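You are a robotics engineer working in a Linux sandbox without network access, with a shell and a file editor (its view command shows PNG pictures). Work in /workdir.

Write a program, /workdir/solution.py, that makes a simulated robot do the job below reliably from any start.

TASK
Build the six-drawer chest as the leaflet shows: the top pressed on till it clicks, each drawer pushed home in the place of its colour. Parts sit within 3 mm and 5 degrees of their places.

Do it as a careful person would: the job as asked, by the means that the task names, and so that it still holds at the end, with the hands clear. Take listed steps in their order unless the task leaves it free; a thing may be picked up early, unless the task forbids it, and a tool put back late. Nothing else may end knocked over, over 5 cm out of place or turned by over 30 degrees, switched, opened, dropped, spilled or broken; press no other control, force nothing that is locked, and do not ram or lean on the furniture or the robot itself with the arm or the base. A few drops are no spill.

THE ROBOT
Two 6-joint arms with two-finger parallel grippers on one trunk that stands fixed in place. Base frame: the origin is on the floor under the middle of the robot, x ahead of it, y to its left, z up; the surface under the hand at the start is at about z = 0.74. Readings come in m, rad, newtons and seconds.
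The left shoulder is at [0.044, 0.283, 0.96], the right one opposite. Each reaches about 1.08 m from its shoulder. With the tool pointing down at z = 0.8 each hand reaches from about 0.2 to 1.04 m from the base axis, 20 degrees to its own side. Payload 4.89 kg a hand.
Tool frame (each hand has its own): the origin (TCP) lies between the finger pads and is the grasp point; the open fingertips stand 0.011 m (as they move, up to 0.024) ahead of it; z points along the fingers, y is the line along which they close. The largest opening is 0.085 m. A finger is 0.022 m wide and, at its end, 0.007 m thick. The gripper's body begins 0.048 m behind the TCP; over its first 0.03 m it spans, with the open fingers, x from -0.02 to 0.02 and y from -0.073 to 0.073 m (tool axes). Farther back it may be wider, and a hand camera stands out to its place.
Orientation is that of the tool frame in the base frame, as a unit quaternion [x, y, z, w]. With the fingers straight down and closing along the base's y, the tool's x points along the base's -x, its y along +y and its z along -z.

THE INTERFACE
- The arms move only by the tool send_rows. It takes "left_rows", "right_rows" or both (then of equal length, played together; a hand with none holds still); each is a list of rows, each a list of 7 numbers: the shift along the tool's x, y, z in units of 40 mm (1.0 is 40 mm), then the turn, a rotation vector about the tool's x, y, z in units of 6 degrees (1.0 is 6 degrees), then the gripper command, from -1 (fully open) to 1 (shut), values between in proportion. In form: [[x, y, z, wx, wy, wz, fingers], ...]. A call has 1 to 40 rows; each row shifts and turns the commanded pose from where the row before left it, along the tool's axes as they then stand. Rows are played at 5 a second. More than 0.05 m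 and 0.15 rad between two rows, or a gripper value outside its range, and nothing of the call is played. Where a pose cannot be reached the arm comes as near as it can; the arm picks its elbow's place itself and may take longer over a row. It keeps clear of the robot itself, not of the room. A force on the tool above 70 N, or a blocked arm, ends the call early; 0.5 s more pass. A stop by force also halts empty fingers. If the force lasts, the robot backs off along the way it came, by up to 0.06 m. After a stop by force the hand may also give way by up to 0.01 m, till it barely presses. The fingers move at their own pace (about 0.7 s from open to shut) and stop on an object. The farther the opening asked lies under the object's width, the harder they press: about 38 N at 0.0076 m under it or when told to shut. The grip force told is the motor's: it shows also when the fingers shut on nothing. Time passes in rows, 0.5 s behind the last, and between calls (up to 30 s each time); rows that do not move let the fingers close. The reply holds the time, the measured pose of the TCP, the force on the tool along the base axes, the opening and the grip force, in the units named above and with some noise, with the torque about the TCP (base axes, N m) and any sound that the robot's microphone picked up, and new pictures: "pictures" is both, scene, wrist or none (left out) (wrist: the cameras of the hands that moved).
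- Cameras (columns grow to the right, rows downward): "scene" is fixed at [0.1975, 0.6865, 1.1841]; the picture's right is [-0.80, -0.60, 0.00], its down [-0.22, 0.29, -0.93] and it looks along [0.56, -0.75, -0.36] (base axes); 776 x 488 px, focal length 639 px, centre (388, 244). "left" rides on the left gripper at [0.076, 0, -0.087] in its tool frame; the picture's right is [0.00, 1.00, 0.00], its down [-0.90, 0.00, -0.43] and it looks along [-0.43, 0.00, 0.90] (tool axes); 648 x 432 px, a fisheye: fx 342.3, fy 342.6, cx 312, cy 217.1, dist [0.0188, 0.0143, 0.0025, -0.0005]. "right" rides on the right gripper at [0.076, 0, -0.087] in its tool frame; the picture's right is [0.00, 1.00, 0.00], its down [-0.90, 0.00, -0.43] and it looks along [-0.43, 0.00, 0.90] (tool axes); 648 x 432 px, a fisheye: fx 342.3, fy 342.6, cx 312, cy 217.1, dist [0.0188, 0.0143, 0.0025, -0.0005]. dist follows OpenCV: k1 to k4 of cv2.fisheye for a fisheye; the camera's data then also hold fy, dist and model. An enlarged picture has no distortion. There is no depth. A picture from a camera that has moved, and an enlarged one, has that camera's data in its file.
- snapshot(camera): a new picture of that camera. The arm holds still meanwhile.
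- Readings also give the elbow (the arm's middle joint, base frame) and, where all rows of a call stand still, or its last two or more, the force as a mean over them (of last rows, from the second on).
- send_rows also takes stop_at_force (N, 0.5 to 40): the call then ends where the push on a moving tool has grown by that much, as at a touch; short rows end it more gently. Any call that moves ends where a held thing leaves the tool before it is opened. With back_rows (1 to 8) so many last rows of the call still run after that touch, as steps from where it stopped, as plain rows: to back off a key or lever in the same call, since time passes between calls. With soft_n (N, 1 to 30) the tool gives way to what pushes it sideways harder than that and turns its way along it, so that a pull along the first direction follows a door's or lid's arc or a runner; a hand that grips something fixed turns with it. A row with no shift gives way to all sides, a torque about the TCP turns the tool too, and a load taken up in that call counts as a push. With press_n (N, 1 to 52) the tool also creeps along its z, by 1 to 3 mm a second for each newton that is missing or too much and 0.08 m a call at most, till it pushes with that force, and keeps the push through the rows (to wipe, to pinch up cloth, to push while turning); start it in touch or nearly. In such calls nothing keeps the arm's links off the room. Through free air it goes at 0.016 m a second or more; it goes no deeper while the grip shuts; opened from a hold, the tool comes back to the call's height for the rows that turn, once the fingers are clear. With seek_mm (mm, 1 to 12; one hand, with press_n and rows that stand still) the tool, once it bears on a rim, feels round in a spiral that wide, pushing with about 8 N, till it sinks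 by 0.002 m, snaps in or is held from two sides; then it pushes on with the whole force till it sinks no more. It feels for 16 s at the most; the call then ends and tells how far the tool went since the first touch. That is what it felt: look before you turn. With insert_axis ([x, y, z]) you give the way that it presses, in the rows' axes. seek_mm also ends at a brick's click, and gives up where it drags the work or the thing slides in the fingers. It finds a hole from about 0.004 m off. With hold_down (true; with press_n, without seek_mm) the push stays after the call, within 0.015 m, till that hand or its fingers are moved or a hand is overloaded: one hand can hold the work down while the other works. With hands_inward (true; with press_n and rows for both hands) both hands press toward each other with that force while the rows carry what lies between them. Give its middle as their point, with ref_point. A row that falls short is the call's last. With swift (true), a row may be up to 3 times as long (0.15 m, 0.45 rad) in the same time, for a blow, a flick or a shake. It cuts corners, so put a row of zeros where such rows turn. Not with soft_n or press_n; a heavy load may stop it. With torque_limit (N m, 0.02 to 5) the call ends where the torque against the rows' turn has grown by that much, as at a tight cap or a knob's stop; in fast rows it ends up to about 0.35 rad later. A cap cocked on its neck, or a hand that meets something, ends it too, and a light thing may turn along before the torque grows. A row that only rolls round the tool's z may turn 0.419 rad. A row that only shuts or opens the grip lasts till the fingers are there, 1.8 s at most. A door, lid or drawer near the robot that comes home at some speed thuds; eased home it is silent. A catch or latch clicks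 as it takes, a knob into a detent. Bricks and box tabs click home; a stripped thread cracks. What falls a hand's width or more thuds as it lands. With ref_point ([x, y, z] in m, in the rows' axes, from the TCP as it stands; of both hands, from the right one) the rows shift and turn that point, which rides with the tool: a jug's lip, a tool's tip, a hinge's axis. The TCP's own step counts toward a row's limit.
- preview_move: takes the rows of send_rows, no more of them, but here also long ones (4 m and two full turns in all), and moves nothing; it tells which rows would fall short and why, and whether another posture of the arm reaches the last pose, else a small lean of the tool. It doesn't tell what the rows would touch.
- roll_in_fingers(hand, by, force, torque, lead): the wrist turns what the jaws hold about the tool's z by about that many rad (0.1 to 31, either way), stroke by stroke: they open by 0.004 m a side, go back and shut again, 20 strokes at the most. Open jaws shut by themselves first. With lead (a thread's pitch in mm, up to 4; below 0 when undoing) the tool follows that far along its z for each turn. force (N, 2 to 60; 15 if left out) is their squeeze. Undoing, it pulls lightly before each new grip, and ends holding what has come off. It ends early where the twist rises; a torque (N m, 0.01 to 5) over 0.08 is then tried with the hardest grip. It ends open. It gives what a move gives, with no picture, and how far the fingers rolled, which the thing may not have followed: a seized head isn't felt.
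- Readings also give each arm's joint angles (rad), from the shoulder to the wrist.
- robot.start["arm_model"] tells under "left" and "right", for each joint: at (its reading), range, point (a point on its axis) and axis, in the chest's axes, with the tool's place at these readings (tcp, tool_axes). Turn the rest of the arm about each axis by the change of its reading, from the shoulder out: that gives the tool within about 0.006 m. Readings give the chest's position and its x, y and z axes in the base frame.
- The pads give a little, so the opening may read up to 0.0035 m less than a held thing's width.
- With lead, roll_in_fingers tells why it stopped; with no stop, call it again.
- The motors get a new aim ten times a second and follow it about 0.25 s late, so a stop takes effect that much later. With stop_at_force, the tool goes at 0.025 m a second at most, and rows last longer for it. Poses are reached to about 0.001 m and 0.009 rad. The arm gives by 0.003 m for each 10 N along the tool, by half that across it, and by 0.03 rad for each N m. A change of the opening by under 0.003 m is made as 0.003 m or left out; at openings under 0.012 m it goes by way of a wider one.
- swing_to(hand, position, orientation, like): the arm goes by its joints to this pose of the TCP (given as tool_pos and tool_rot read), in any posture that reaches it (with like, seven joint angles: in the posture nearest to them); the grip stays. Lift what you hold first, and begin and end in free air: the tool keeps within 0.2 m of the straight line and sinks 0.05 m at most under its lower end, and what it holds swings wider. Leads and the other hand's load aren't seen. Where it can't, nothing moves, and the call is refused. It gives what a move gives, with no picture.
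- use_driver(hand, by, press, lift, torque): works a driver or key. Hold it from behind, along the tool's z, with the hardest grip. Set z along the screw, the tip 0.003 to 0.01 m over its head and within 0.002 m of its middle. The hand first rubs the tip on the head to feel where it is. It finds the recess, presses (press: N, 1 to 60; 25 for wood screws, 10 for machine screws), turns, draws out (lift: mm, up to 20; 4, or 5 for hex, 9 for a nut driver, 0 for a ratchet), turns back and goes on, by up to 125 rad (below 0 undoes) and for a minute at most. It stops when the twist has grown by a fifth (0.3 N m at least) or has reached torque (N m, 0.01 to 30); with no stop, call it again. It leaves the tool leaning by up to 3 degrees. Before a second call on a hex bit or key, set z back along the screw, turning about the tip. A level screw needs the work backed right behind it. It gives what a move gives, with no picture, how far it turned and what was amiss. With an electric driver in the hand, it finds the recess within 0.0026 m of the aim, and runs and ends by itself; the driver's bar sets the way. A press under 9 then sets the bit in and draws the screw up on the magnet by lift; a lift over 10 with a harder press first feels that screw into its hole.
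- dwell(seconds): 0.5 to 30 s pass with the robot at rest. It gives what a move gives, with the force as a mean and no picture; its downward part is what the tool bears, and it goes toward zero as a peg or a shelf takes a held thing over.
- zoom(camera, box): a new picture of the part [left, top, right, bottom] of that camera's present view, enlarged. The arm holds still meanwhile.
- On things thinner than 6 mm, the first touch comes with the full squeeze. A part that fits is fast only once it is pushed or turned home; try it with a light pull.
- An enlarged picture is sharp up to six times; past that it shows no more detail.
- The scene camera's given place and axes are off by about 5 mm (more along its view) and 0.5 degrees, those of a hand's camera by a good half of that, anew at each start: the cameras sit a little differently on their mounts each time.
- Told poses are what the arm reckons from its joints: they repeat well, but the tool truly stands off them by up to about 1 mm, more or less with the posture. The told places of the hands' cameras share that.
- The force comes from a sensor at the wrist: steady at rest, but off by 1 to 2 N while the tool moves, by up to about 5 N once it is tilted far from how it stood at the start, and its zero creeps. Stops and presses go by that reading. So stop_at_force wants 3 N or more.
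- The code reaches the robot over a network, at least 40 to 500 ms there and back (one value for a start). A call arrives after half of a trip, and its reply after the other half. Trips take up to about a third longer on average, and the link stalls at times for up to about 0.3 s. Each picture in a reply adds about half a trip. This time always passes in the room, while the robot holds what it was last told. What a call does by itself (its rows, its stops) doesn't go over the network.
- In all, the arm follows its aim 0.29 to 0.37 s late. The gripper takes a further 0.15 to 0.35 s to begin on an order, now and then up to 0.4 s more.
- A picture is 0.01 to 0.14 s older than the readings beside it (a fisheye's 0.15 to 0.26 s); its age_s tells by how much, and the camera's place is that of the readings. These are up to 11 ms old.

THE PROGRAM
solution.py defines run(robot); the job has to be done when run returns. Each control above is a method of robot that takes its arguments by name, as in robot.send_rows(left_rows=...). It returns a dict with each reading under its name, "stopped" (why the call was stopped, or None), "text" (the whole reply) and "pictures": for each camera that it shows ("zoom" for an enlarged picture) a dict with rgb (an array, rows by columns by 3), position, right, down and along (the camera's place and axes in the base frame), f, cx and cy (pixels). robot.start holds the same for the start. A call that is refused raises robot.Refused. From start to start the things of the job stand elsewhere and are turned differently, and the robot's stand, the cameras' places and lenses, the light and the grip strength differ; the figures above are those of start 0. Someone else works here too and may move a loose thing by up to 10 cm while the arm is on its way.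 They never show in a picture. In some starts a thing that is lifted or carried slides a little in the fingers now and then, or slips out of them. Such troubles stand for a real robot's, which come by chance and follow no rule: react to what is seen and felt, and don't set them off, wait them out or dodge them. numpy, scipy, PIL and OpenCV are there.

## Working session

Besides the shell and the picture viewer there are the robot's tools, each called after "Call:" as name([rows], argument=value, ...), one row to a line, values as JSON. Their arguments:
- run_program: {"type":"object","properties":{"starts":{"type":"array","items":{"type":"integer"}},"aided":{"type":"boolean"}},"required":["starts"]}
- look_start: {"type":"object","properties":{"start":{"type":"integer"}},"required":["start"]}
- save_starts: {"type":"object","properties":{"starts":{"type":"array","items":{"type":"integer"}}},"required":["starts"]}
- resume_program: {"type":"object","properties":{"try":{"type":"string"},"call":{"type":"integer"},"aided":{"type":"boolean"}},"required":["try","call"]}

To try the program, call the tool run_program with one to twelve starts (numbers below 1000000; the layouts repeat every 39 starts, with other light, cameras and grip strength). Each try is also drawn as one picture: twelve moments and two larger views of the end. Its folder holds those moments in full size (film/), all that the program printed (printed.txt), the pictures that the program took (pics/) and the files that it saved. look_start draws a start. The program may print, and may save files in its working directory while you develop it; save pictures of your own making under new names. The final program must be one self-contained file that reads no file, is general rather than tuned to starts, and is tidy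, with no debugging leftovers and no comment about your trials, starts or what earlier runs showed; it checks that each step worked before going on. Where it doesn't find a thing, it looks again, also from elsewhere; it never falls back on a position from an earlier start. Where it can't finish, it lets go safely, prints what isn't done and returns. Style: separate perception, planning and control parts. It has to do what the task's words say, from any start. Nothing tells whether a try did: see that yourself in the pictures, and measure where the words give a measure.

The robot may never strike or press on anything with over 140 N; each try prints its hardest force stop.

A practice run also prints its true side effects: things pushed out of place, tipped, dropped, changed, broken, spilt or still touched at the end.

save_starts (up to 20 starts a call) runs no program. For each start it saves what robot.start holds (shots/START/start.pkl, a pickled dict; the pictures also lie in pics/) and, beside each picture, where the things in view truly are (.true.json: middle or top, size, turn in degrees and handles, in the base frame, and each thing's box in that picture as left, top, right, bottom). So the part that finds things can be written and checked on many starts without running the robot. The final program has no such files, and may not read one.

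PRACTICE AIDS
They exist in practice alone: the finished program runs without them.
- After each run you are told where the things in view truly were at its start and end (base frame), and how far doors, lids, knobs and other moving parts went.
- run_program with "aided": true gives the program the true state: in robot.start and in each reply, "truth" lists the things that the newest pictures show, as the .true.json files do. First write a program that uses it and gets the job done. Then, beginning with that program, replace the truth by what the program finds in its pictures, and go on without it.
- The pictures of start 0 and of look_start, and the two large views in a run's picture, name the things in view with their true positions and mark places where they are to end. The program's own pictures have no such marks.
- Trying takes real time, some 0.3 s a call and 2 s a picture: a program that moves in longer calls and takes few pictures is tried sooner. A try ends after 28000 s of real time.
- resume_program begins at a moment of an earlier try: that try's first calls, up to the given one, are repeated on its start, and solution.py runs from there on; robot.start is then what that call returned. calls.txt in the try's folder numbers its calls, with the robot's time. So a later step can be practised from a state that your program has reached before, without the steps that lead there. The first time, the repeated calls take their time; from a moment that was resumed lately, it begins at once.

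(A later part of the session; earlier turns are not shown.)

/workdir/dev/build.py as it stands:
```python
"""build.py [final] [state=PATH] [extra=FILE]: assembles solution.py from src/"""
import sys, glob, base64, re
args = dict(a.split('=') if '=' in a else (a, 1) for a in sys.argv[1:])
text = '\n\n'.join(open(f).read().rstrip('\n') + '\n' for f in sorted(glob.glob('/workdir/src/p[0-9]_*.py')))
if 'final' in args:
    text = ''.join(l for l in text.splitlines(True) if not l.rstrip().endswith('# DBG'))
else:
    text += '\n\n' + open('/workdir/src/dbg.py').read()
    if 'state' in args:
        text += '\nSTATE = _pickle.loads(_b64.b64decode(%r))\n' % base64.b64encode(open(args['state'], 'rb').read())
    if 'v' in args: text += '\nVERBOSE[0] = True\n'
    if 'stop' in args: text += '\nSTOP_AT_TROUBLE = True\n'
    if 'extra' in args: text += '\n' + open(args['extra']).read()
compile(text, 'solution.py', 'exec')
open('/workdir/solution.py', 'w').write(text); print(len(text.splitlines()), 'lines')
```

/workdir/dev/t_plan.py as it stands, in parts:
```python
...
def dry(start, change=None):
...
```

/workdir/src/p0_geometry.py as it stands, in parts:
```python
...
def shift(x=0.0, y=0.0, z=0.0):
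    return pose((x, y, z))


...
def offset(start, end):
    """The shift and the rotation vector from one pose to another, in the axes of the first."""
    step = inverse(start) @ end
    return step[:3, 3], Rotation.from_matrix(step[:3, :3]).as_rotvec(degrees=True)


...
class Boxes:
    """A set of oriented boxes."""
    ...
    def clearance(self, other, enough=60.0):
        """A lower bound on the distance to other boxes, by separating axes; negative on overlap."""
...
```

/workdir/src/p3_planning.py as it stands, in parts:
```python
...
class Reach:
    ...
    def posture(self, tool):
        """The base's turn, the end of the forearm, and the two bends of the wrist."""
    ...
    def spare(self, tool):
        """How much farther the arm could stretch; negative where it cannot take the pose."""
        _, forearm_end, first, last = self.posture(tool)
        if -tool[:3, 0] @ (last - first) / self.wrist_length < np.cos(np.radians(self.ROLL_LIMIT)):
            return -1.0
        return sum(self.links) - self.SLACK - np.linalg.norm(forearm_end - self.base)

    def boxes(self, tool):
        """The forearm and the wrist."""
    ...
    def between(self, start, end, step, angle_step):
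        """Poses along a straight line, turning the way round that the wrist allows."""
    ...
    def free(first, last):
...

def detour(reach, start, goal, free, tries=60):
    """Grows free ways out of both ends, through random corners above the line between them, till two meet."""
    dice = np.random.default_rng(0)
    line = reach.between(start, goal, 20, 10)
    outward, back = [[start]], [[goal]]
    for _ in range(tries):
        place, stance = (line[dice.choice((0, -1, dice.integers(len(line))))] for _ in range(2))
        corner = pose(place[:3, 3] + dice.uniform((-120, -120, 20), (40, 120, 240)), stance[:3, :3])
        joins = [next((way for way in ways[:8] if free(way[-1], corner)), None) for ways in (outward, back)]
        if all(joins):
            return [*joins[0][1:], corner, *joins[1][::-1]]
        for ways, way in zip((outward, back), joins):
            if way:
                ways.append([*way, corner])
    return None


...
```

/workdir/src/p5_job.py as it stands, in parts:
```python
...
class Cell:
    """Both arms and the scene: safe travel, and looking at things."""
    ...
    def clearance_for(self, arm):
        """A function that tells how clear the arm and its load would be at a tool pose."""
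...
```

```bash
        self.feel(pose(way) @ start, force=force, step=2)
        clicked = self.clicked
        self._play(self._path([start], 5, 1, 0))
        return clicked or self.clicked

    def settle(self''')

# ---------------- job
sub('src/p5_job.py','np.array(list(itertools.product((-1, 1), (-1, 1), (0,))))','grid((-1, 1), (-1, 1), (0,))')
sub('src/p5_job.py','''            raise Trouble("the pictures of the frame do not agree")
''','''            raise Trouble("the pictures of the frame do not agree")
        self.scene.datum = frame.pose
''')
sub('src/p5_job.py','scene.parts = [part for part in scene.parts if part.seat is not None]','scene.parts = scene.built_in()')
sub('src/p5_job.py','''        self.find_parts()

''','''        self.find_parts()
        stands = [Boxes.spanning([span]).at(part.pose) for part in self.scene.parts for span in STANDS.get(part.shape, ())]
        self.scene.stands = Boxes.joined(stands)

''')
sub('src/p1_shapes.py','''DRAWER_COLOURS = ("red", "yellow", "blue")
''','''DRAWER_COLOURS = ("red", "yellow", "blue")

# The racks and risers, relative to the parts that come on them.
STANDS = {UPRIGHT: [((-50, 50), (-20, 20), (0, RACK_HEIGHT))], BACK: [((-60, 60), (-20, 20), (0, RACK_HEIGHT))],
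          SHELF: [((0, 114), (-28, 28), (-RISER_HEIGHT, 0))]}
''')
sub('src/dbg.py','colours=sc.colours,','colours=sc.colours, datum=sc.datum, stands=(sc.stands.centres, sc.stands.axes, sc.stands.halves),')
sub('src/dbg.py','''    for h, (aim''','''    sc.datum = st.get("datum", sc.frame.pose)
    if "stands" in st: sc.stands = Boxes(*st["stands"])
    for h, (aim''')
EOF
git init -q . 2>/dev/null; rm -f src/p6_build.py
cat > src/p6_handle.py <<'EOF'
class Handler:
    """Takes parts up, measures them in the fingers, hands them over and puts them down."""

    HOVER = 55.0

    def __init__(self, cell):
        self.cell, self.scene = cell, cell.scene

    def room(self, arm, tool, opening, part):
        """How clear the arm would be of the scene, but for the part, and of the other arm at its home."""
        boxes, other = arm.boxes(tool, opening), self.cell.other(arm)
        return min(boxes.clearance(self.scene.obstacles(part)), boxes.clearance(self.scene.walls) - 14,
                   boxes.clearance(other.boxes(self.cell.home(other))) - 35)

    def ease_at(self, arm, part, tools, opening):
        """How easily the arm can work on the part at the tool poses; negative if it cannot."""
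        spare = min(arm.reach.spare(tool) for tool in tools)
        if spare < 0:
            return spare
        return min(spare / 8, min(self.room(arm, tool, opening, part) for tool in tools) - 1, 6)

    def ease(self, arm, part, grip, places):
        """How easily the arm can take the part by this grip and bring it to the places."""
        ease = self.ease_at(arm, part, [shift(z=z) @ part.pose @ grip.tool for z in (0, 18, 36, self.HOVER)], grip.opening)
        if ease > 0 and places:
            ease = min(ease, self.ease_at(arm, part, [place @ grip.tool for place in places], grip.width + 10))
        return ease

    def easiest(self, parts, grips, places):
        """The arm, part and grip that suit best, or None; of equals, the arm on whose side the part lies."""
        ways = list(itertools.product(self.cell.arms.values(), parts, grips))
        eases = [self.ease(*way, places) * (1 + way[0].side * way[1].centre[1] / 5000) for way in ways]
        debug_print("  eases", np.round(eases, 1).tolist() if len(eases) < 20 else max(eases))  # DBG
        return ways[np.argmax(eases)] if ways and max(eases) > 0 else None

    def still_there(self, arm, part):
        """Looks at a resting part once more; tells whether it is where it was thought to be."""
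        view, others = self.cell.look(arm, part.hull.corners()), self.scene.without(part)
        seen = Body(part.shape, part.pose)
        refine([view], [seen], resting_freedom(seen), COARSE_TO_FINE, others)
        rating = support(seen, [view], others, least=0.1)
        debug_print("  still there", part.name, round(rating, 2), describe(inverse(part.pose) @ seen.pose))  # DBG
        debug_draw("there " + part.name, [view], [seen], others)  # DBG
        if rating >= FOUND:
            if len(part.shape.marks):
                right_way_round(seen, [view], others)
            part.pose = seen.pose
        return rating >= FOUND

    def close_in(self, arm, part, grip):
        """From above the part, goes down and grips it."""
        goal = part.pose @ grip.tool
        above = shift(z=arm.tool[2, 3] - goal[2, 3]) @ goal
        arm.move(above)
        if arm.feel(goal, force=6, step=5):
            arm.move(above, step=15)
            raise Trouble(f"the fingers met something on their way down to the {part.name}")
        arm.grasp(part, grip)

    def pick(self, arm, part, grip):
        cell, planned = self.cell, part.pose
        cell.park(cell.other(arm))
        arm.set_opening(grip.opening)
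        cell.travel(arm, shift(z=self.HOVER) @ part.pose @ grip.tool)
        if not self.still_there(arm, part) or np.linalg.norm(offset(planned, part.pose)[0]) > 10:
            raise Trouble(f"the {part.name} is no longer where it was")
        self.close_in(arm, part, grip)
        arm.move(shift(z=self.HOVER) @ arm.aim, step=12)

    def release(self, arm, opening, away):
        arm.let_go(opening)
        arm.move(pose(away) @ arm.aim, step=15)

    def lower(self, arm, place):
        """Brings the held part from above to a place near the board, feeling for what may have come to lie there."""
        above = arm.tool_for(shift(z=max(self.scene.board_height + 48 - place[2, 3], 0)) @ place)
        self.cell.travel(arm, above)
        if arm.feel(arm.tool_for(place), force=5, step=5):
            arm.move(above, step=15)
            raise Trouble(f"the {arm.held.name} met something on its way down")

    def put_down(self, arm, place):
        part = arm.held
        self.lower(arm, shift(z=RACK_HEIGHT + 6) @ place)
        self.gauge(arm, part.hull.corners())
        arm.settle(shift(z=RACK_HEIGHT + 4) @ place, part.shape.inner[[0, -1]], (1, 0.5, 1.5))
        self.set_down(arm, place)

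    def set_down(self, arm, place):
        """Lowers the held part till it rests, and lets go."""
        part = arm.held
        arm.feel(arm.tool_for(shift(z=-1) @ place), force=4, step=3)
        self.release(arm, arm.grip.opening, (0, 0, self.HOVER))
        part.pose = place

    def hand_over(self, giver, place, grip):
        """Passes a plate to the other hand, which grips it from the other end."""
        part, taker = giver.held, self.cell.other(giver)
        self.cell.travel(giver, giver.tool_for(place))
        part.pose = part.pose @ turn(z=180)
        giver.hold(part)
        taker.set_opening(grip.opening)
        self.cell.travel(taker, shift(z=self.HOVER) @ part.pose @ grip.tool)
        self.gauge(giver, part.hull.corners(), taker)
        self.close_in(taker, part, grip)
        taker.taken_from = giver.taken_from
        self.release(giver, giver.grip.opening, (0, 0, self.HOVER))
        self.cell.park(giver)

    def gauge(self, arm, points, helper=None):
        """Measures the held part against the chest, in pictures of the given points."""
        part, scene, chest = arm.held, self.scene, self.scene.chest()
        views = [self.cell.look(each, points) for each in (arm, helper) if each]
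        seen = Body(part.shape, part.pose)
        rating = fit_held(seen, arm.tool, chest, views, scene.loose(part))
        debug_print("  gauge", part.name, round(rating, 2), "moved", describe(inverse(part.pose) @ seen.pose), "frame", describe(chest.pose))  # DBG
        debug_print("        part in frame", describe(inverse(chest.pose) @ seen.pose))  # DBG
        debug_draw("gauge " + part.name, views, [seen, chest], scene.loose(part))  # DBG
        if rating < FOUND:
            raise Trouble(f"the {part.name} is not seen where the fingers should have it")
        scene.move_frame(chest.pose)
        part.pose = seen.pose
        arm.hold(part)

    def move_drawer(self, drawers, places):
        """Puts one of the drawers at the first of the places that a hand can bring it to, and gives it."""
        for grips in drawer_grips():
            able = [drawer for drawer in drawers if self.easiest([drawer], grips, [])]
            for place in places if able else ():
                way = self.easiest(able, grips, [place, shift(z=self.HOVER) @ place])
                if way:
                    self.pick(*way)
                    self.put_down(way[0], place)
                    return way[1]
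        raise Trouble(f"no hand can move a {drawers[0].name} from where it lies")


EOF
cat > src/p7_build.py <<'EOF'
class Builder:
    """Carries out the steps of the leaflet."""

    ATTEMPTS = 5
    SEATED = (2.0, 2.5)             # the most that a part may be seen off its seat, in mm and degrees

    def __init__(self, cell, survey):
        self.cell, self.scene, self.survey, self.handler = cell, cell.scene, survey, Handler(cell)

    def at(self, relative):
        return self.scene.frame.pose @ relative

    def carry_out(self, step):
        """Builds one part in; after trouble it frees the hands, looks at all parts afresh and tries again."""
        fetch, insert = {UPRIGHT: (self.fetch_upright, self.insert_plate), BACK: (self.fetch_back, self.insert_plate),
                         TOP: (self.fetch_top, self.insert_top), SHELF: (self.fetch_shelf, self.feed_in),
                         DRAWER: (self.fetch_drawer, self.feed_in)}[step.shape]
        for _ in range(self.ATTEMPTS):
            try:
                arm = fetch(step)
                part = arm.held
                checkpoint(self.cell, "fetched")  # DBG
                try:
                    insert(arm, step)
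                except Lost as lost:
                    if np.linalg.norm(offset(self.at(step.seat), part.pose)[0]) > 125:
                        raise
                    print(f"{step.title}: {lost} at its place")
                    self.handler.release(arm, arm.grip.opening, 50 * step.outward)
                return self.bring_home(arm, part, step)
            except Trouble as trouble:
                print(f"{step.title}: {trouble}")
                debug_print("TROUBLE", trouble)  # DBG
                if STOP_AT_TROUBLE: raise  # DBG
                self.stand_down()
                self.survey.find_parts()
        raise Trouble(f"{step.title} did not go in")

    def stand_down(self):
        """Puts back what a hand holds, and brings both hands away from the work."""
        for arm in self.cell.arms.values():
            if arm.held:
                try:
                    self.handler.put_down(arm, arm.taken_from)
                except Trouble:
                    if arm.held:
                        self.handler.set_down(arm, arm.taken_from)
        for arm in self.cell.arms.values():
            self.cell.park(arm)

    def fetch(self, step, grips, places, parts=None):
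        """Takes up a part for the step by one of the grips, such that it can reach the places relative to its seat."""
        parts = parts or [part for part in self.scene.loose() if step.suits(part)]
        way = self.handler.easiest(parts, grips, [self.at(step.seat) @ place for place in places])
        if way:
            self.handler.pick(*way)
        return way and way[0]

    def fetch_upright(self, step):
        return self.needed(self.fetch(step, [plate_grip(UPRIGHT, 0, 45)], [shift(z=z) for z in (0, 134)]))

    def fetch_back(self, step):
        """The hand that reaches the rack passes the sheet to the one that reaches the back of the frame."""
        giver = self.needed(self.fetch(step, [plate_grip(BACK, -45, 45)], []))
        meeting = shift(650, 0, self.scene.board_height + 150) @ turn(z=-90 * giver.side)
        self.handler.hand_over(giver, meeting, plate_grip(BACK, -33, 50))
        return self.cell.other(giver)

    def fetch_top(self, step):
        grips = [top_grip(side, pitch) for side in (-1, 1) for pitch in (0, 12, 24)]
        return self.needed(self.fetch(step, grips, [shift(z=z) for z in (0, 25)]))

    def fetch_shelf(self, step):
        self.clear_lane(step)
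        return self.needed(self.fetch(step, [shelf_grip(35)], feeding_path(step)))

    def fetch_drawer(self, step):
        """A drawer that no hand can take the right way round is first put down in front of the chest."""
        grips = [drawer_grip(18, 0, 25, opening) for opening in (68, 61)]
        drawers = self.clear_lane(step) or [part for part in self.scene.loose() if step.suits(part)]
        arm = self.fetch(step, grips, feeding_path(step), drawers)
        if not arm:
            places = [self.at(shift(-160, -10) @ turn(z=yaw) @ shift(-52)) for yaw in (0, 25, -25, 50, -50)]
            drawer = self.handler.move_drawer(drawers, self.scene.free_places(places, drawers))
            arm = self.fetch(step, grips, feeding_path(step), [drawer])
        return self.needed(arm)

    @staticmethod
    def needed(arm):
        if not arm:
            raise Trouble("no hand can take the part where it lies and bring it to its place")
        return arm

    def clear_lane(self, step):
        """Moves aside the drawers that lie in front of the step's opening, but for one that is to go in there."""
        space = lane(step).at(self.scene.frame.pose)
        blocking = [part for part in self.scene.loose() if part.shape is DRAWER and part.hull.clearance(space) < 0]
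        wanted = [part for part in blocking if step.suits(part)][:1]
        for drawer in blocking:
            if drawer not in wanted:
                places = self.scene.free_places([self.at(place) for place in spare_places()], [drawer], space)
                self.handler.move_drawer([drawer], places)
        return wanted

    def insert_plate(self, arm, step):
        part, handler = arm.held, self.handler
        seat = step.seat if arm is self.cell.right or step.shape is UPRIGHT else step.seat @ turn(z=180)
        self.thread(arm, seat)
        # The fingers cannot follow the back sheet quite to the floor; it slides down the last bit by itself.
        lowest = -1.5 if step.shape is UPRIGHT else next(
            (z for z in range(40) if handler.room(arm, arm.tool_for(self.at(seat) @ shift(z=z)), 14, part) > 1.5), 40)
        met = arm.feel(arm.tool_for(self.at(seat) @ shift(z=lowest)), force=8, step=5)
        debug_print("  down", lowest, met, describe(inverse(self.at(seat)) @ part.pose), arm.force)  # DBG
        handler.release(arm, arm.grip.width + 12, (0, 0, 40))

    def thread(self, arm, seat):
        """Threads the held plate into its two grooves, one corner after the other."""
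        part, helper = arm.held, self.cell.other(arm)
        half = part.shape.solid.halves[:, 0].max()
        corners = np.array([(-half, 0, 0), (half, 0, 0)])
        tilt = np.degrees(1.75 / half)

        def entering(along, aside, height, tilt):
            return self.at(seat) @ shift(along, aside, POST_TOP - FLOOR + height) @ about(corners[0], turn(y=-tilt))

        self.cell.travel(arm, arm.tool_for(entering(0, 0, 18, tilt)))
        across = -helper.side * (80 if part.shape is UPRIGHT else 40)
        self.cell.go_to_view(helper, entering(0, 0, 30, 0)[:3, 3], 300, across, 40)
        region = transform(entering(0, 0, 0, 0), grid((-half - 15, half + 15), (-15, 15), (-30, 125)))
        self.handler.gauge(arm, region, helper)
        for aside in (0, 0, 0.4, -0.4, 0.8, -0.8):
            arm.move(arm.tool_for(entering(0.7, aside, 4, tilt)), step=10)
            self.handler.gauge(arm, region, helper)
            arm.settle(entering(0.7, aside, 3, tilt), corners, (0.4, 0.25, 0.6))
            stages = ((0.7, -4.5, tilt), (-0.7, -4.5, tilt), (-0.3, -7, 0), (0, -20, 0))
            met = arm.feel(*(arm.tool_for(entering(along, aside, height, lean)) for along, height, lean in stages), force=3.5, step=1)
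            debug_print("  threaded", not met, transform(inverse(entering(0, 0, 0, 0)) @ part.pose, corners).round(2).tolist(), arm.force)  # DBG
            if not met:
                return
            arm.move(shift(z=entering(0, 0, 8, 0)[2, 3] - part.pose[2, 3]) @ arm.aim, step=4)
            self.handler.gauge(arm, region, helper)
        raise Trouble(f"the {part.name} does not go into its grooves")

    def insert_top(self, arm, step):
        """Lowers the top onto its two pins."""
        part, helper = arm.held, self.cell.other(arm)
        holes = grid((-57.3,), (-65.8, 65.8), (0,))
        region = transform(self.at(step.seat), grid((-65, 65), (-85, 85), (-50, 25)))
        self.cell.travel(arm, arm.tool_for(self.at(step.seat) @ shift(z=24)))
        self.cell.go_to_view(helper, self.at(step.seat)[:3, 3], 300, -80 * helper.side, 40)
        for x, y in ((0, 0), (0, 0), (0.6, 0), (-0.6, 0), (0, 0.6), (0, -0.6)):
            self.handler.gauge(arm, region, helper)
            arm.settle(self.at(step.seat) @ shift(x, y, 11), holes, (0.5, 0.5, 1))
            arm.feel(arm.tool_for(self.at(step.seat) @ shift(x, y, -2)), force=5, step=1)
            debug_print("  down", describe(inverse(self.at(step.seat)) @ part.pose), arm.force)  # DBG
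            self.handler.gauge(arm, region, helper)
            if np.abs(transform(inverse(self.at(step.seat)) @ part.pose, holes) - holes).max() < 3:
                return self.handler.release(arm, arm.grip.opening, (0, 0, 40))
            arm.move(shift(z=15) @ arm.aim, step=5)
        raise Trouble("the top does not go onto its pins")

    def feed_in(self, arm, step):
        """Feeds a shelf or a drawer into its opening, as far as the fingers can follow."""
        part = arm.held
        start, ready, *inward = feeding_path(step)
        region = transform(self.at(step.seat), grid((-110, 0), (-60, 60), (-12, 75)))
        self.handler.lower(arm, self.at(step.seat) @ start)
        for aside, higher in ((0, 0), (0, 0), (0, 1), (0, -1), (0.8, 0), (-0.8, 0)):
            self.handler.gauge(arm, region)
            opening = self.at(step.seat) @ shift(0, aside, higher)
            arm.settle(opening @ ready, grid((0, 112), (0,), (0,)), (1, 0.5, 0.7))
            met = arm.feel(*(arm.tool_for(opening @ place) for place in inward), force=4, step=3)
            debug_print("  slid", met, describe(inverse(self.at(step.seat)) @ part.pose), arm.force)  # DBG
            if not met:
                arm.feel(shift(z=0.3 - inward[-1][2, 3] - higher) @ arm.aim, force=3, step=2)
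                return self.handler.release(arm, arm.grip.opening, (-55, 0, 10))
            arm.move(shift(x=(opening @ start)[0, 3] - part.pose[0, 3]) @ arm.aim, step=5)
        raise Trouble(f"the {part.name} does not go into its opening")

    def standing_out(self, arm, part, step):
        """How far a part is seen to stand out of its seat, or None if it is not seen on its way into it."""
        scene, seat = self.scene, self.at(step.seat)
        if part.shape in (UPRIGHT, BACK) and part.pose[:3, 0] @ seat[:3, 0] < 0:
            part.pose = part.pose @ turn(z=180)
        expected = float(np.clip(offset(seat, part.pose)[0] @ step.outward, 0, 70))
        distances = [0 if part.shape is BACK else expected, *range(0, 72, 8)]
        front = part.shape.edges[:, :3][part.shape.edges[:, :3] @ step.outward > (part.shape.edges[:, :3] @ step.outward).max() - 45]
        region = np.vstack([transform(seat @ pose(out * step.outward), front) for out in (-15, expected + 15)])
        for yaw in (None, 0, -35 * arm.side, 35 * arm.side):
            if yaw is not None:
                self.cell.go_to_view(arm, region.mean(0), 260, yaw, 30)
            chest, seen = scene.chest(part), Body(part.shape, seat)
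            views = [self.cell.look(arm, region)]
            rating = fit_inserted(seen, step.seat, step.outward, distances, chest, views, scene.loose(part))
            distance, angle = offset(chest.pose @ step.seat, seen.pose)
            out = distance @ step.outward
            debug_print("  seat", part.name, round(rating, 2), describe(inverse(chest.pose @ step.seat) @ seen.pose), "frame", describe(chest.pose))  # DBG
            debug_draw("seat " + part.name, views, [seen, chest], scene.loose(part))  # DBG
            if rating >= FOUND and np.all(np.less([np.linalg.norm(distance - out * step.outward), np.linalg.norm(angle)], (2.8, 4))):
                scene.move_frame(chest.pose)
                part.pose = seen.pose
                return out
        return None

    def bring_home(self, arm, part, step):
        """Pushes a part till it is seen to sit in its place, and the top till it clicks as well."""
        fast = part.shape is not TOP
        for attempt in range(4):
            out = self.standing_out(arm, part, step)
            if out is None:
                raise Trouble(f"the {part.name} is not seen in its place")
            if out <= self.SEATED[0] and fast:
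                part.seat = step.seat
                return self.scene.move_frame(self.scene.frame.pose)
            fast |= self.push(arm, part, step, out, attempt)
        raise Trouble(f"the {part.name} does not go home")

    def push(self, arm, part, step, out, attempt):
        """Pushes a part home with the shut fingers, harder at each attempt; tells whether it clicked."""
        def tool(distance):
            return self.at(step.seat) @ pose(distance * step.outward) @ touch

        touch = max(pushing_poses(part.shape), key=lambda each: round(min(
            self.handler.ease_at(arm, part, [self.at(step.seat) @ pose(distance * step.outward) @ each
                                             for distance in (0, out + 20)], 0), 2), 1))
        arm.set_opening(0)
        self.cell.travel(arm, tool(out + 20))
        arm.feel(tool(3), force=5 + 3 * attempt, step=4)
        met = arm.feel(tool(-0.7), force=4 + 3 * attempt, step=1)
        debug_print("  pushed", met, (inverse(self.at(step.seat)) @ arm.tool @ inverse(touch))[:3, 3].round(1), arm.force)  # DBG
        clicked = arm.clicked
        if part.shape is TOP and not clicked:
            clicked = arm.press((0, 0, -15 - 4 * attempt), force=40)
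        part.pose = self.at(step.seat)
        arm.move(tool(45), step=15)
        return clicked


def run(robot):
    robot = debug_robot(robot)  # DBG
    cell = Cell(robot)
    survey = Survey(cell)
    builder = Builder(cell, survey)
    if STATE: restore(cell, STATE)  # DBG
    else:  # DBG
        survey.run()
    checkpoint(cell, "surveyed")  # DBG
    for step in leaflet_steps(cell.scene.colours):
        if any(np.allclose(part.seat[:3, 3], step.seat[:3, 3]) for part in cell.scene.built_in()): continue  # DBG
        debug_print("STEP", step.title, step.colour)  # DBG
        builder.carry_out(step)
        checkpoint(cell, "placed")  # DBG
    for arm in cell.arms.values():
        cell.park(arm)
EOF
python3 - <<'EOF'
def sub(path, old, new, count=1):
    s=open(path).read(); assert s.count(old)>=1, (path, old[:60]); open(path,'w').write(s.replace(old,new,count))
sub('/workdir/src/p3_planning.py','def feeding_path(step, end):\n    """Poses, relative to the seat, that feed a shelf or a drawer in till it stands out by end.','def feeding_path(step):\n    """Poses, relative to the seat, that feed a shelf or a drawer in as far as the fingers can follow.')
sub('/workdir/src/p3_planning.py','(134, 120, end)','(134, 120, 28)')
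sub('/workdir/src/p3_planning.py','(112 - end, 1.2, 0)','(69, 1.2, 0)')
sub('/workdir/src/p3_planning.py','''def lane(step):''','''def spare_places():
    """Places on the board where a drawer can wait, relative to the frame."""
    return [shift(x, y) @ turn(z=yaw) @ shift(-52) for yaw in (0, -45, -90)
            for y in (*range(-160, -440, -20), 65, -65) for x in (-160, -110, -60, 0)]


def lane(step):''')
sub('/workdir/src/p3_planning.py','''    @property
    def walls(self):''','''    def free_places(self, places, drawers, *spaces):
        """Those of the places where one of the drawers would lie clear of all else, and of the spaces."""
        ignored = drawers if len(drawers) == 1 else ()
        taken = Boxes.joined([self.stands, self.leaflet, *spaces, *(body.hull for body in self.without(*ignored))])
        return [place for place in places if DRAWER.hull.at(place).clearance(taken) > 6]

    @property
    def walls(self):''')
sub('/workdir/src/dbg.py','STATE = None\n','STATE = None\nSTOP_AT_TROUBLE = False\n')
sub('/workdir/dev/build.py',"    if 'extra' in args","    if 'stop' in args: text += '\\nSTOP_AT_TROUBLE = True\\n'\n    if 'extra' in args")
EOF
cat > dev/t_plan.py <<'EOF'
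"""dry run of the build on true scenes, with a kinematic robot and no pictures"""
exec(open('/workdir/dev/fake.py').read())
import traceback
def debug_reply(*a): pass
def debug_draw(*a): pass
def checkpoint(*a): pass
LOG=[]; STOP_AT_TROUBLE=True
def debug_print(*a): LOG.append(' '.join(map(str,a)))
Handler.still_there=lambda s,a,p: True
Handler.gauge=lambda s,*a,**k: None
Builder.standing_out=lambda s,arm,part,step: 0 if part.shape is BACK else float(offset(s.at(step.seat),part.pose)[0]@step.outward)
Arm.press=lambda s,*a,**k: True
def grasp(self,part,grip):
    self.command=1-2*grip.width/FULL_OPENING; self.set_opening(grip.width); self.grip=grip; self.taken_from=part.pose; self.hold(part)
Arm.grasp=grasp
_md=Handler.move_drawer
def md(s,*a):
    p=_md(s,*a); NOTE.append('moved(%.0f,%.0f)'%tuple((p.centre-s.scene.frame.pose[:3,3])[:2])); return p
Handler.move_drawer=md
_dt=detour
def detour(*a,**k):
    r=_dt(*a,**k); NOTE.append('detour%s'%(r and len(r))); return r
def dry(start, change=None):
    global NOTE
    t=time.time(); r=FakeRobot(start); cell=Cell(r); sc=true_scene(start); NOTE=[]
    if sc.frame is None: sc.frame=Body(FRAME,pose(np.mean([p.pose[:3,3] for p in sc.parts if p.shape is UPRIGHT],0)-(34,222,0)))
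    sc.colours=[['yellow','blue'],['blue','red'],['red','yellow']]; sc.surveyed=True; sc.datum=sc.frame.pose
    sc.leaflet=Boxes.spanning([((-25,200),(-190,190),(-50,220))]).at(sc.frame.pose@shift(200,-245,26))
    sc.stands=Boxes.joined([Boxes.spanning([span]).at(part.pose) for part in sc.parts for span in STANDS.get(part.shape, ())])
    if change: change(sc)
    cell.scene=sc; b=Builder(cell,None)
    try:
        for step in leaflet_steps(sc.colours):
            LOG.clear(); b.carry_out(step)
        for a in cell.arms.values(): cell.park(a)
        print(start,len(sc.parts),'ok',round(r.t),'s',round(time.time()-t),NOTE,flush=True); return True
    except Trouble as e:
        print(start,len(sc.parts),'FAIL',step.title,e,NOTE,[l for l in LOG if 'ease' in l][:3],flush=True)
if __name__=='__main__' and 'NO_MAIN' not in globals():
    for start in map(int,sys.argv[1:] or range(20)): dry(start)
EOF
time sh dev/plan_all.sh
```

```text
0 15 ok 691 s 7 ['moved(-157,-10)', 'moved(-157,-10)']
1 15 ok 718 s 5 ['moved(-157,-10)', 'moved(-157,-10)']
2 15 ok 718 s 8 ['moved(-157,-10)', 'moved(-157,-10)', 'moved(-158,-8)']
3 15 ok 673 s 5 ['moved(-157,-10)']
4 15 ok 691 s 5 ['moved(-157,-10)', 'moved(-157,-10)']
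5 15 ok 739 s 8 ['detour3', 'detour4', 'moved(-157,-10)', 'moved(-157,-10)', 'moved(-157,-10)']
6 15 ok 699 s 8 ['detour3', 'detour3', 'moved(-157,-10)', 'moved(-157,-10)']
7 15 ok 725 s 6 ['moved(-157,-10)', 'moved(-157,-10)', 'moved(-157,-10)']
8 15 ok 744 s 9 ['moved(-157,-10)', 'moved(-157,-10)', 'moved(-158,-12)', 'moved(-157,-10)']
9 15 ok 689 s 4 ['moved(-157,-10)', 'moved(-157,-10)']
10 15 ok 678 s 6 ['detour2', 'moved(-157,-10)']
11 15 ok 687 s 5 ['moved(-158,-8)']
12 15 ok 691 s 4 ['moved(-157,-10)', 'moved(-157,-10)']
the bottom right drawer: the right arm has no free way to [ 879. -435.  837.]
13 15 FAIL the bottom right drawer the right arm has no free way to [ 879. -435.  837.] ['detourNone', 'detourNone'] ['  eases [3.8, 3.8, -336.0, -336.0, 4.0, 4.0, 4.2, 4.2]']
14 15 ok 722 s 5 ['moved(-157,-10)', 'moved(-157,-10)']
15 15 ok 747 s 6 ['moved(-157,-10)', 'moved(-158,-12)', 'moved(-157,-10)']
16 15 ok 716 s 5 ['moved(-157,-10)', 'moved(-157,-10)']
17 15 ok 698 s 5 ['moved(-157,-10)']
18 15 ok 684 s 5 ['detour2', 'moved(-157,-10)']
19 15 ok 763 s 6 ['moved(-157,-10)', 'moved(-157,-10)', 'moved(-157,-10)', 'moved(-157,-10)']
real	1m6.517s
user	2m0.483s
sys	0m0.176s
```

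```bash
cd /workdir; cat > /tmp/r.py <<'EOF'
NO_MAIN=1
exec(open('/workdir/dev/t_plan.py').read())
_travel=Cell.travel
def travel(s,arm,goal):
    try: _travel(s,arm,goal)
    except Trouble:
        c=s.clearance_for(arm); W=s.scene.walls
        def each(t):
            b=arm.boxes(t); n=len(b.centres)
            return [[round(Boxes(b.centres[i],b.axes[i],b.halves[i]).clearance(Boxes(W.centres[j:j+1],W.axes[j:j+1],W.halves[j:j+1]))) for j in (0,2)] for i in (slice(0,n-3),slice(n-3,n-2),slice(n-2,n-1),slice(n-1,n))]
        for t in arm.reach.between(arm.aim,goal,40,15)[-6:]: print(t[:3,3].round(),round(c(t),1),round(arm.reach.spare(t)),each(t),np.round(arm.reach.posture(t)[0]),np.round(arm.reach.posture(t)[1:]).tolist(), arm.reach.boxes(t).centres[0].round())
        for dy in (0,30,60,90,120,160,200):
            t=shift(0,dy,60)@goal; print(dy,round(c(t),1),round(arm.reach.spare(t)),each(t))
        raise
Cell.travel=travel
dry(13)
EOF
python3 /tmp/r.py
```

```text
[ 798. -263.  820.] 19.9 219 [[60, 60], [60, 47], [60, 60], [60, 60]] -3.0 [[643.0, -454.0, 1029.0], [651.0, -320.0, 1029.0], [749.0, -326.0, 1049.0]] [ 488. -445. 1157.]
[ 814. -297.  824.] 26.8 195 [[60, 60], [60, 27], [60, 60], [60, 60]] -7.0 [[663.0, -490.0, 1040.0], [678.0, -357.0, 1040.0], [777.0, -368.0, 1052.0]] [ 502. -471. 1158.]
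[ 830. -332.  827.] 8.3 168 [[60, 60], [60, 8], [60, 60], [60, 60]] -10.0 [[684.0, -526.0, 1049.0], [707.0, -394.0, 1049.0], [805.0, -411.0, 1054.0]] [ 517. -498. 1157.]
[ 847. -366.  830.] -4.1 137 [[60, 60], [60, -4], [60, 60], [60, 60]] -12.0 [[707.0, -562.0, 1059.0], [736.0, -431.0, 1059.0], [833.0, -453.0, 1056.0]] [ 534. -524. 1153.]
[ 863. -400.  834.] 13.6 104 [[60, 60], [60, 14], [60, 60], [60, 60]] -15.0 [[731.0, -599.0, 1067.0], [766.0, -469.0, 1067.0], [862.0, -495.0, 1057.0]] [ 553. -551. 1147.]
[ 879. -435.  837.] 28.8 69 [[60, 60], [35, 41], [35, 60], [60, 60]] -17.0 [[756.0, -635.0, 1074.0], [796.0, -507.0, 1074.0], [890.0, -537.0, 1056.0]] [ 573. -579. 1136.]
0 31.5 58 [[60, 60], [36, 32], [35, 60], [60, 60]]
30 29.9 62 [[60, 60], [60, 30], [60, 60], [60, 60]]
60 28.6 65 [[60, 60], [60, 29], [60, 60], [60, 60]]
90 27.7 67 [[60, 60], [60, 28], [60, 60], [60, 60]]
120 27.2 68 [[60, 60], [60, 27], [60, 60], [60, 60]]
160 32.7 68 [[60, 60], [60, 38], [60, 60], [60, 60]]
200 32.7 65 [[60, 60], [60, 51], [60, 60], [60, 60]]
the bottom right drawer: the right arm has no free way to [ 879. -435.  837.]
13 15 FAIL the bottom right drawer the right arm has no free way to [ 879. -435.  837.] ['detourNone', 'detourNone'] ['  eases [3.8, 3.8, -336.0, -336.0, 4.0, 4.0, 4.2, 4.2]']
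```

```bash
cd /workdir; python3 - <<'EOF'
def sub(path, old, new, count=1):
    s=open(path).read(); assert s.count(old)>=1, (path, old[:60]); open(path,'w').write(s.replace(old,new,count))
sub('/workdir/src/p3_planning.py','free, tries=60','free, tries=250')
sub('/workdir/src/p3_planning.py','dice.uniform((-120, -120, 20), (40, 120, 240))','dice.uniform((-140, -180, 20), (100, 180, 240))')
sub('/workdir/src/p3_planning.py','''        joins = [next((way for way in ways[:8] if free(way[-1], corner)), None) for ways in (outward, back)]
''','''        joins = [next((way for way in nearest(ways) if free(way[-1], corner)), None) for ways in (outward, back)]
''')
sub('/workdir/src/p3_planning.py','''    dice = np.random.default_rng(0)
    line''','''    def nearest(ways):
        return ways[:1] + sorted(ways[1:], key=lambda way: np.linalg.norm(offset(way[-1], corner)[0]))[:3]

    dice = np.random.default_rng(0)
    line''')
EOF
python3 dev/t_plan.py 5 6 13 10 18; python3 dev/build.py state=runs/012_start1/state_0260.pkl v stop; grep -n "^2[56][0-9] " runs/012_start1/calls.txt | head -14; grep -n "#259\|#260\|#261" runs/012_start1/log.txt | cut -c1-80
```

```text
5 15 ok 740 s 6 ['detour4', 'detour3', 'moved(-157,-10)', 'moved(-157,-10)', 'moved(-157,-10)']
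6 15 ok 710 s 5 ['detour4', 'detour5', 'moved(-157,-10)', 'moved(-157,-10)']
13 15 ok 699 s 7 ['detour9', 'detour6', 'moved(-157,-10)']
10 15 ok 678 s 4 ['detour2', 'moved(-157,-10)']
18 15 ok 684 s 5 ['detour2', 'moved(-157,-10)']
1871 lines
250:250 606.2 s send_rows
251:251 606.6 s zoom
252:252 608.8 s send_rows
253:253 614.8 s send_rows
254:254 616.3 s send_rows
255:255 617.9 s send_rows
256:256 620.1 s send_rows
257:257 622.1 s send_rows
258:258 623.8 s send_rows
259:259 627.8 s send_rows
260:260 630.0 s send_rows
261:261 634.6 s send_rows
262:262 636.3 s send_rows
263:263 640.0 s send_rows
191:[ 770]     #259 t=628 left [ 783.5 -154.   852.8] err [ 0.2 -1.   0. ] [ 0.2
193:[ 772]     #260 t=630 left [ 733.5 -153.6  853.5] err [ 0.2 -0.5  0.6] [ 0.2
197:[ 777]     #261 t=635 left [ 471.2  378.8 1122.1] err [ 1.2 -1.5  2.1] [-0.1
```

Call:
resume_program(try="012_start1", call=260)

```text
start 1: the program crashed; ended at 782 s after 62 calls; force stops 0; side effects: dc drawer1 is still touched; picture: runs/013_start1/film.png
truly, at the start (base frame, m): ribbed upright middle [0.9, 0.04, 0.811], turned -90.0 degrees; ribbed upright middle [0.9, 0.102, 0.811], turned -90.0 degrees; ribbed upright middle [0.9, 0.164, 0.811], turned -90.0 degrees; back sheet middle [0.88, 0.241, 0.811], turned 0.0 degrees; chest shelf middle [0.722, 0.002, 0.763], turned -90.0 degrees; chest shelf middle [0.722, 0.088, 0.763], turned -90.0 degrees; chest shelf middle [0.722, 0.174, 0.763], turned -90.0 degrees; chest shelf middle [0.722, 0.26, 0.763], turned -90.0 degrees; small yellow drawer middle [0.899, -0.362, 0.77], turned -90.0 degrees; small blue drawer middle [0.687, -0.287, 0.77], turned 90.0 degrees; small blue drawer middle [0.894, -0.494, 0.77], turned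 -96.0 degrees; small red drawer middle [0.899, -0.27, 0.77], turned -90.0 degrees; small red drawer middle [0.684, -0.489, 0.77], turned 53.0 degrees; small yellow drawer middle [0.729, -0.362, 0.77], turned -90.0 degrees; chest top middle [0.676, -0.14, 0.77], turned 100.0 degrees; chest kit board middle [0.805, -0.12, 0.758], turned -90.0 degrees
truly, at the end (base frame, m): ribbed upright middle [0.866, -0.186, 0.821], turned -90.0 degrees; ribbed upright middle [0.866, -0.12, 0.821], turned -90.0 degrees; ribbed upright middle [0.866, -0.055, 0.821], turned -90.0 degrees; back sheet middle [0.923, -0.12, 0.821], turned -90.0 degrees; chest shelf middle [0.864, -0.154, 0.84], turned -90.0 degrees; chest shelf middle [0.864, -0.088, 0.84], turned -90.0 degrees; chest shelf middle [0.864, -0.154, 0.799], turned -90.0 degrees; chest shelf middle [0.864, -0.087, 0.799], turned -90.0 degrees; small yellow drawer middle [0.853, -0.088, 0.78], turned -90.0 degrees; small blue drawer middle [0.649, -0.13, 0.796], turned -91.0 degrees; small blue drawer middle [0.853, -0.154, 0.78], turned -90.0 degrees; small red drawer middle [0.9, -0.27, 0.77], turned -90.0 degrees; small red drawer middle [0.684, -0.489, 0.77], turned 53.0 degrees; small yellow drawer middle [0.729, -0.362, 0.77], turned -90.0 degrees; chest top middle [0.867, -0.12, 0.9], turned -90.0 degrees; chest kit board middle [0.805, -0.12, 0.758], turned -90.0 degrees
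the middle left drawer: the blue drawer is not seen where the fingers should have it
Traceback (most recent call last):
  File "solution.py", line 1800, in run
    builder.carry_out(step)
    ~~~~~~~~~~~~~~~~~^^^^^^
  File "solution.py", line 1569, in carry_out
    arm = fetch(step)
  File "solution.py", line 1633, in fetch_drawer
    drawer = self.handler.move_drawer(drawers, self.scene.free_places(places, drawers))
  File "solution.py", line 1545, in move_drawer
    self.put_down(way[0], place)
    ~~~~~~~~~~~~~^^^^^^^^^^^^^^^
  File "solution.py", line 1497, in put_down
    self.gauge(arm, part.hull.corners())
    ~~~~~~~~~~^^^^^^^^^^^^^^^^^^^^^^^^^^
  File "solution.py", line 1532, in gauge
    raise Trouble(f"the {part.name} is not seen where the fingers should have it")
<run_path>.Trouble: the blue drawer is not seen where the fingers should have it
```

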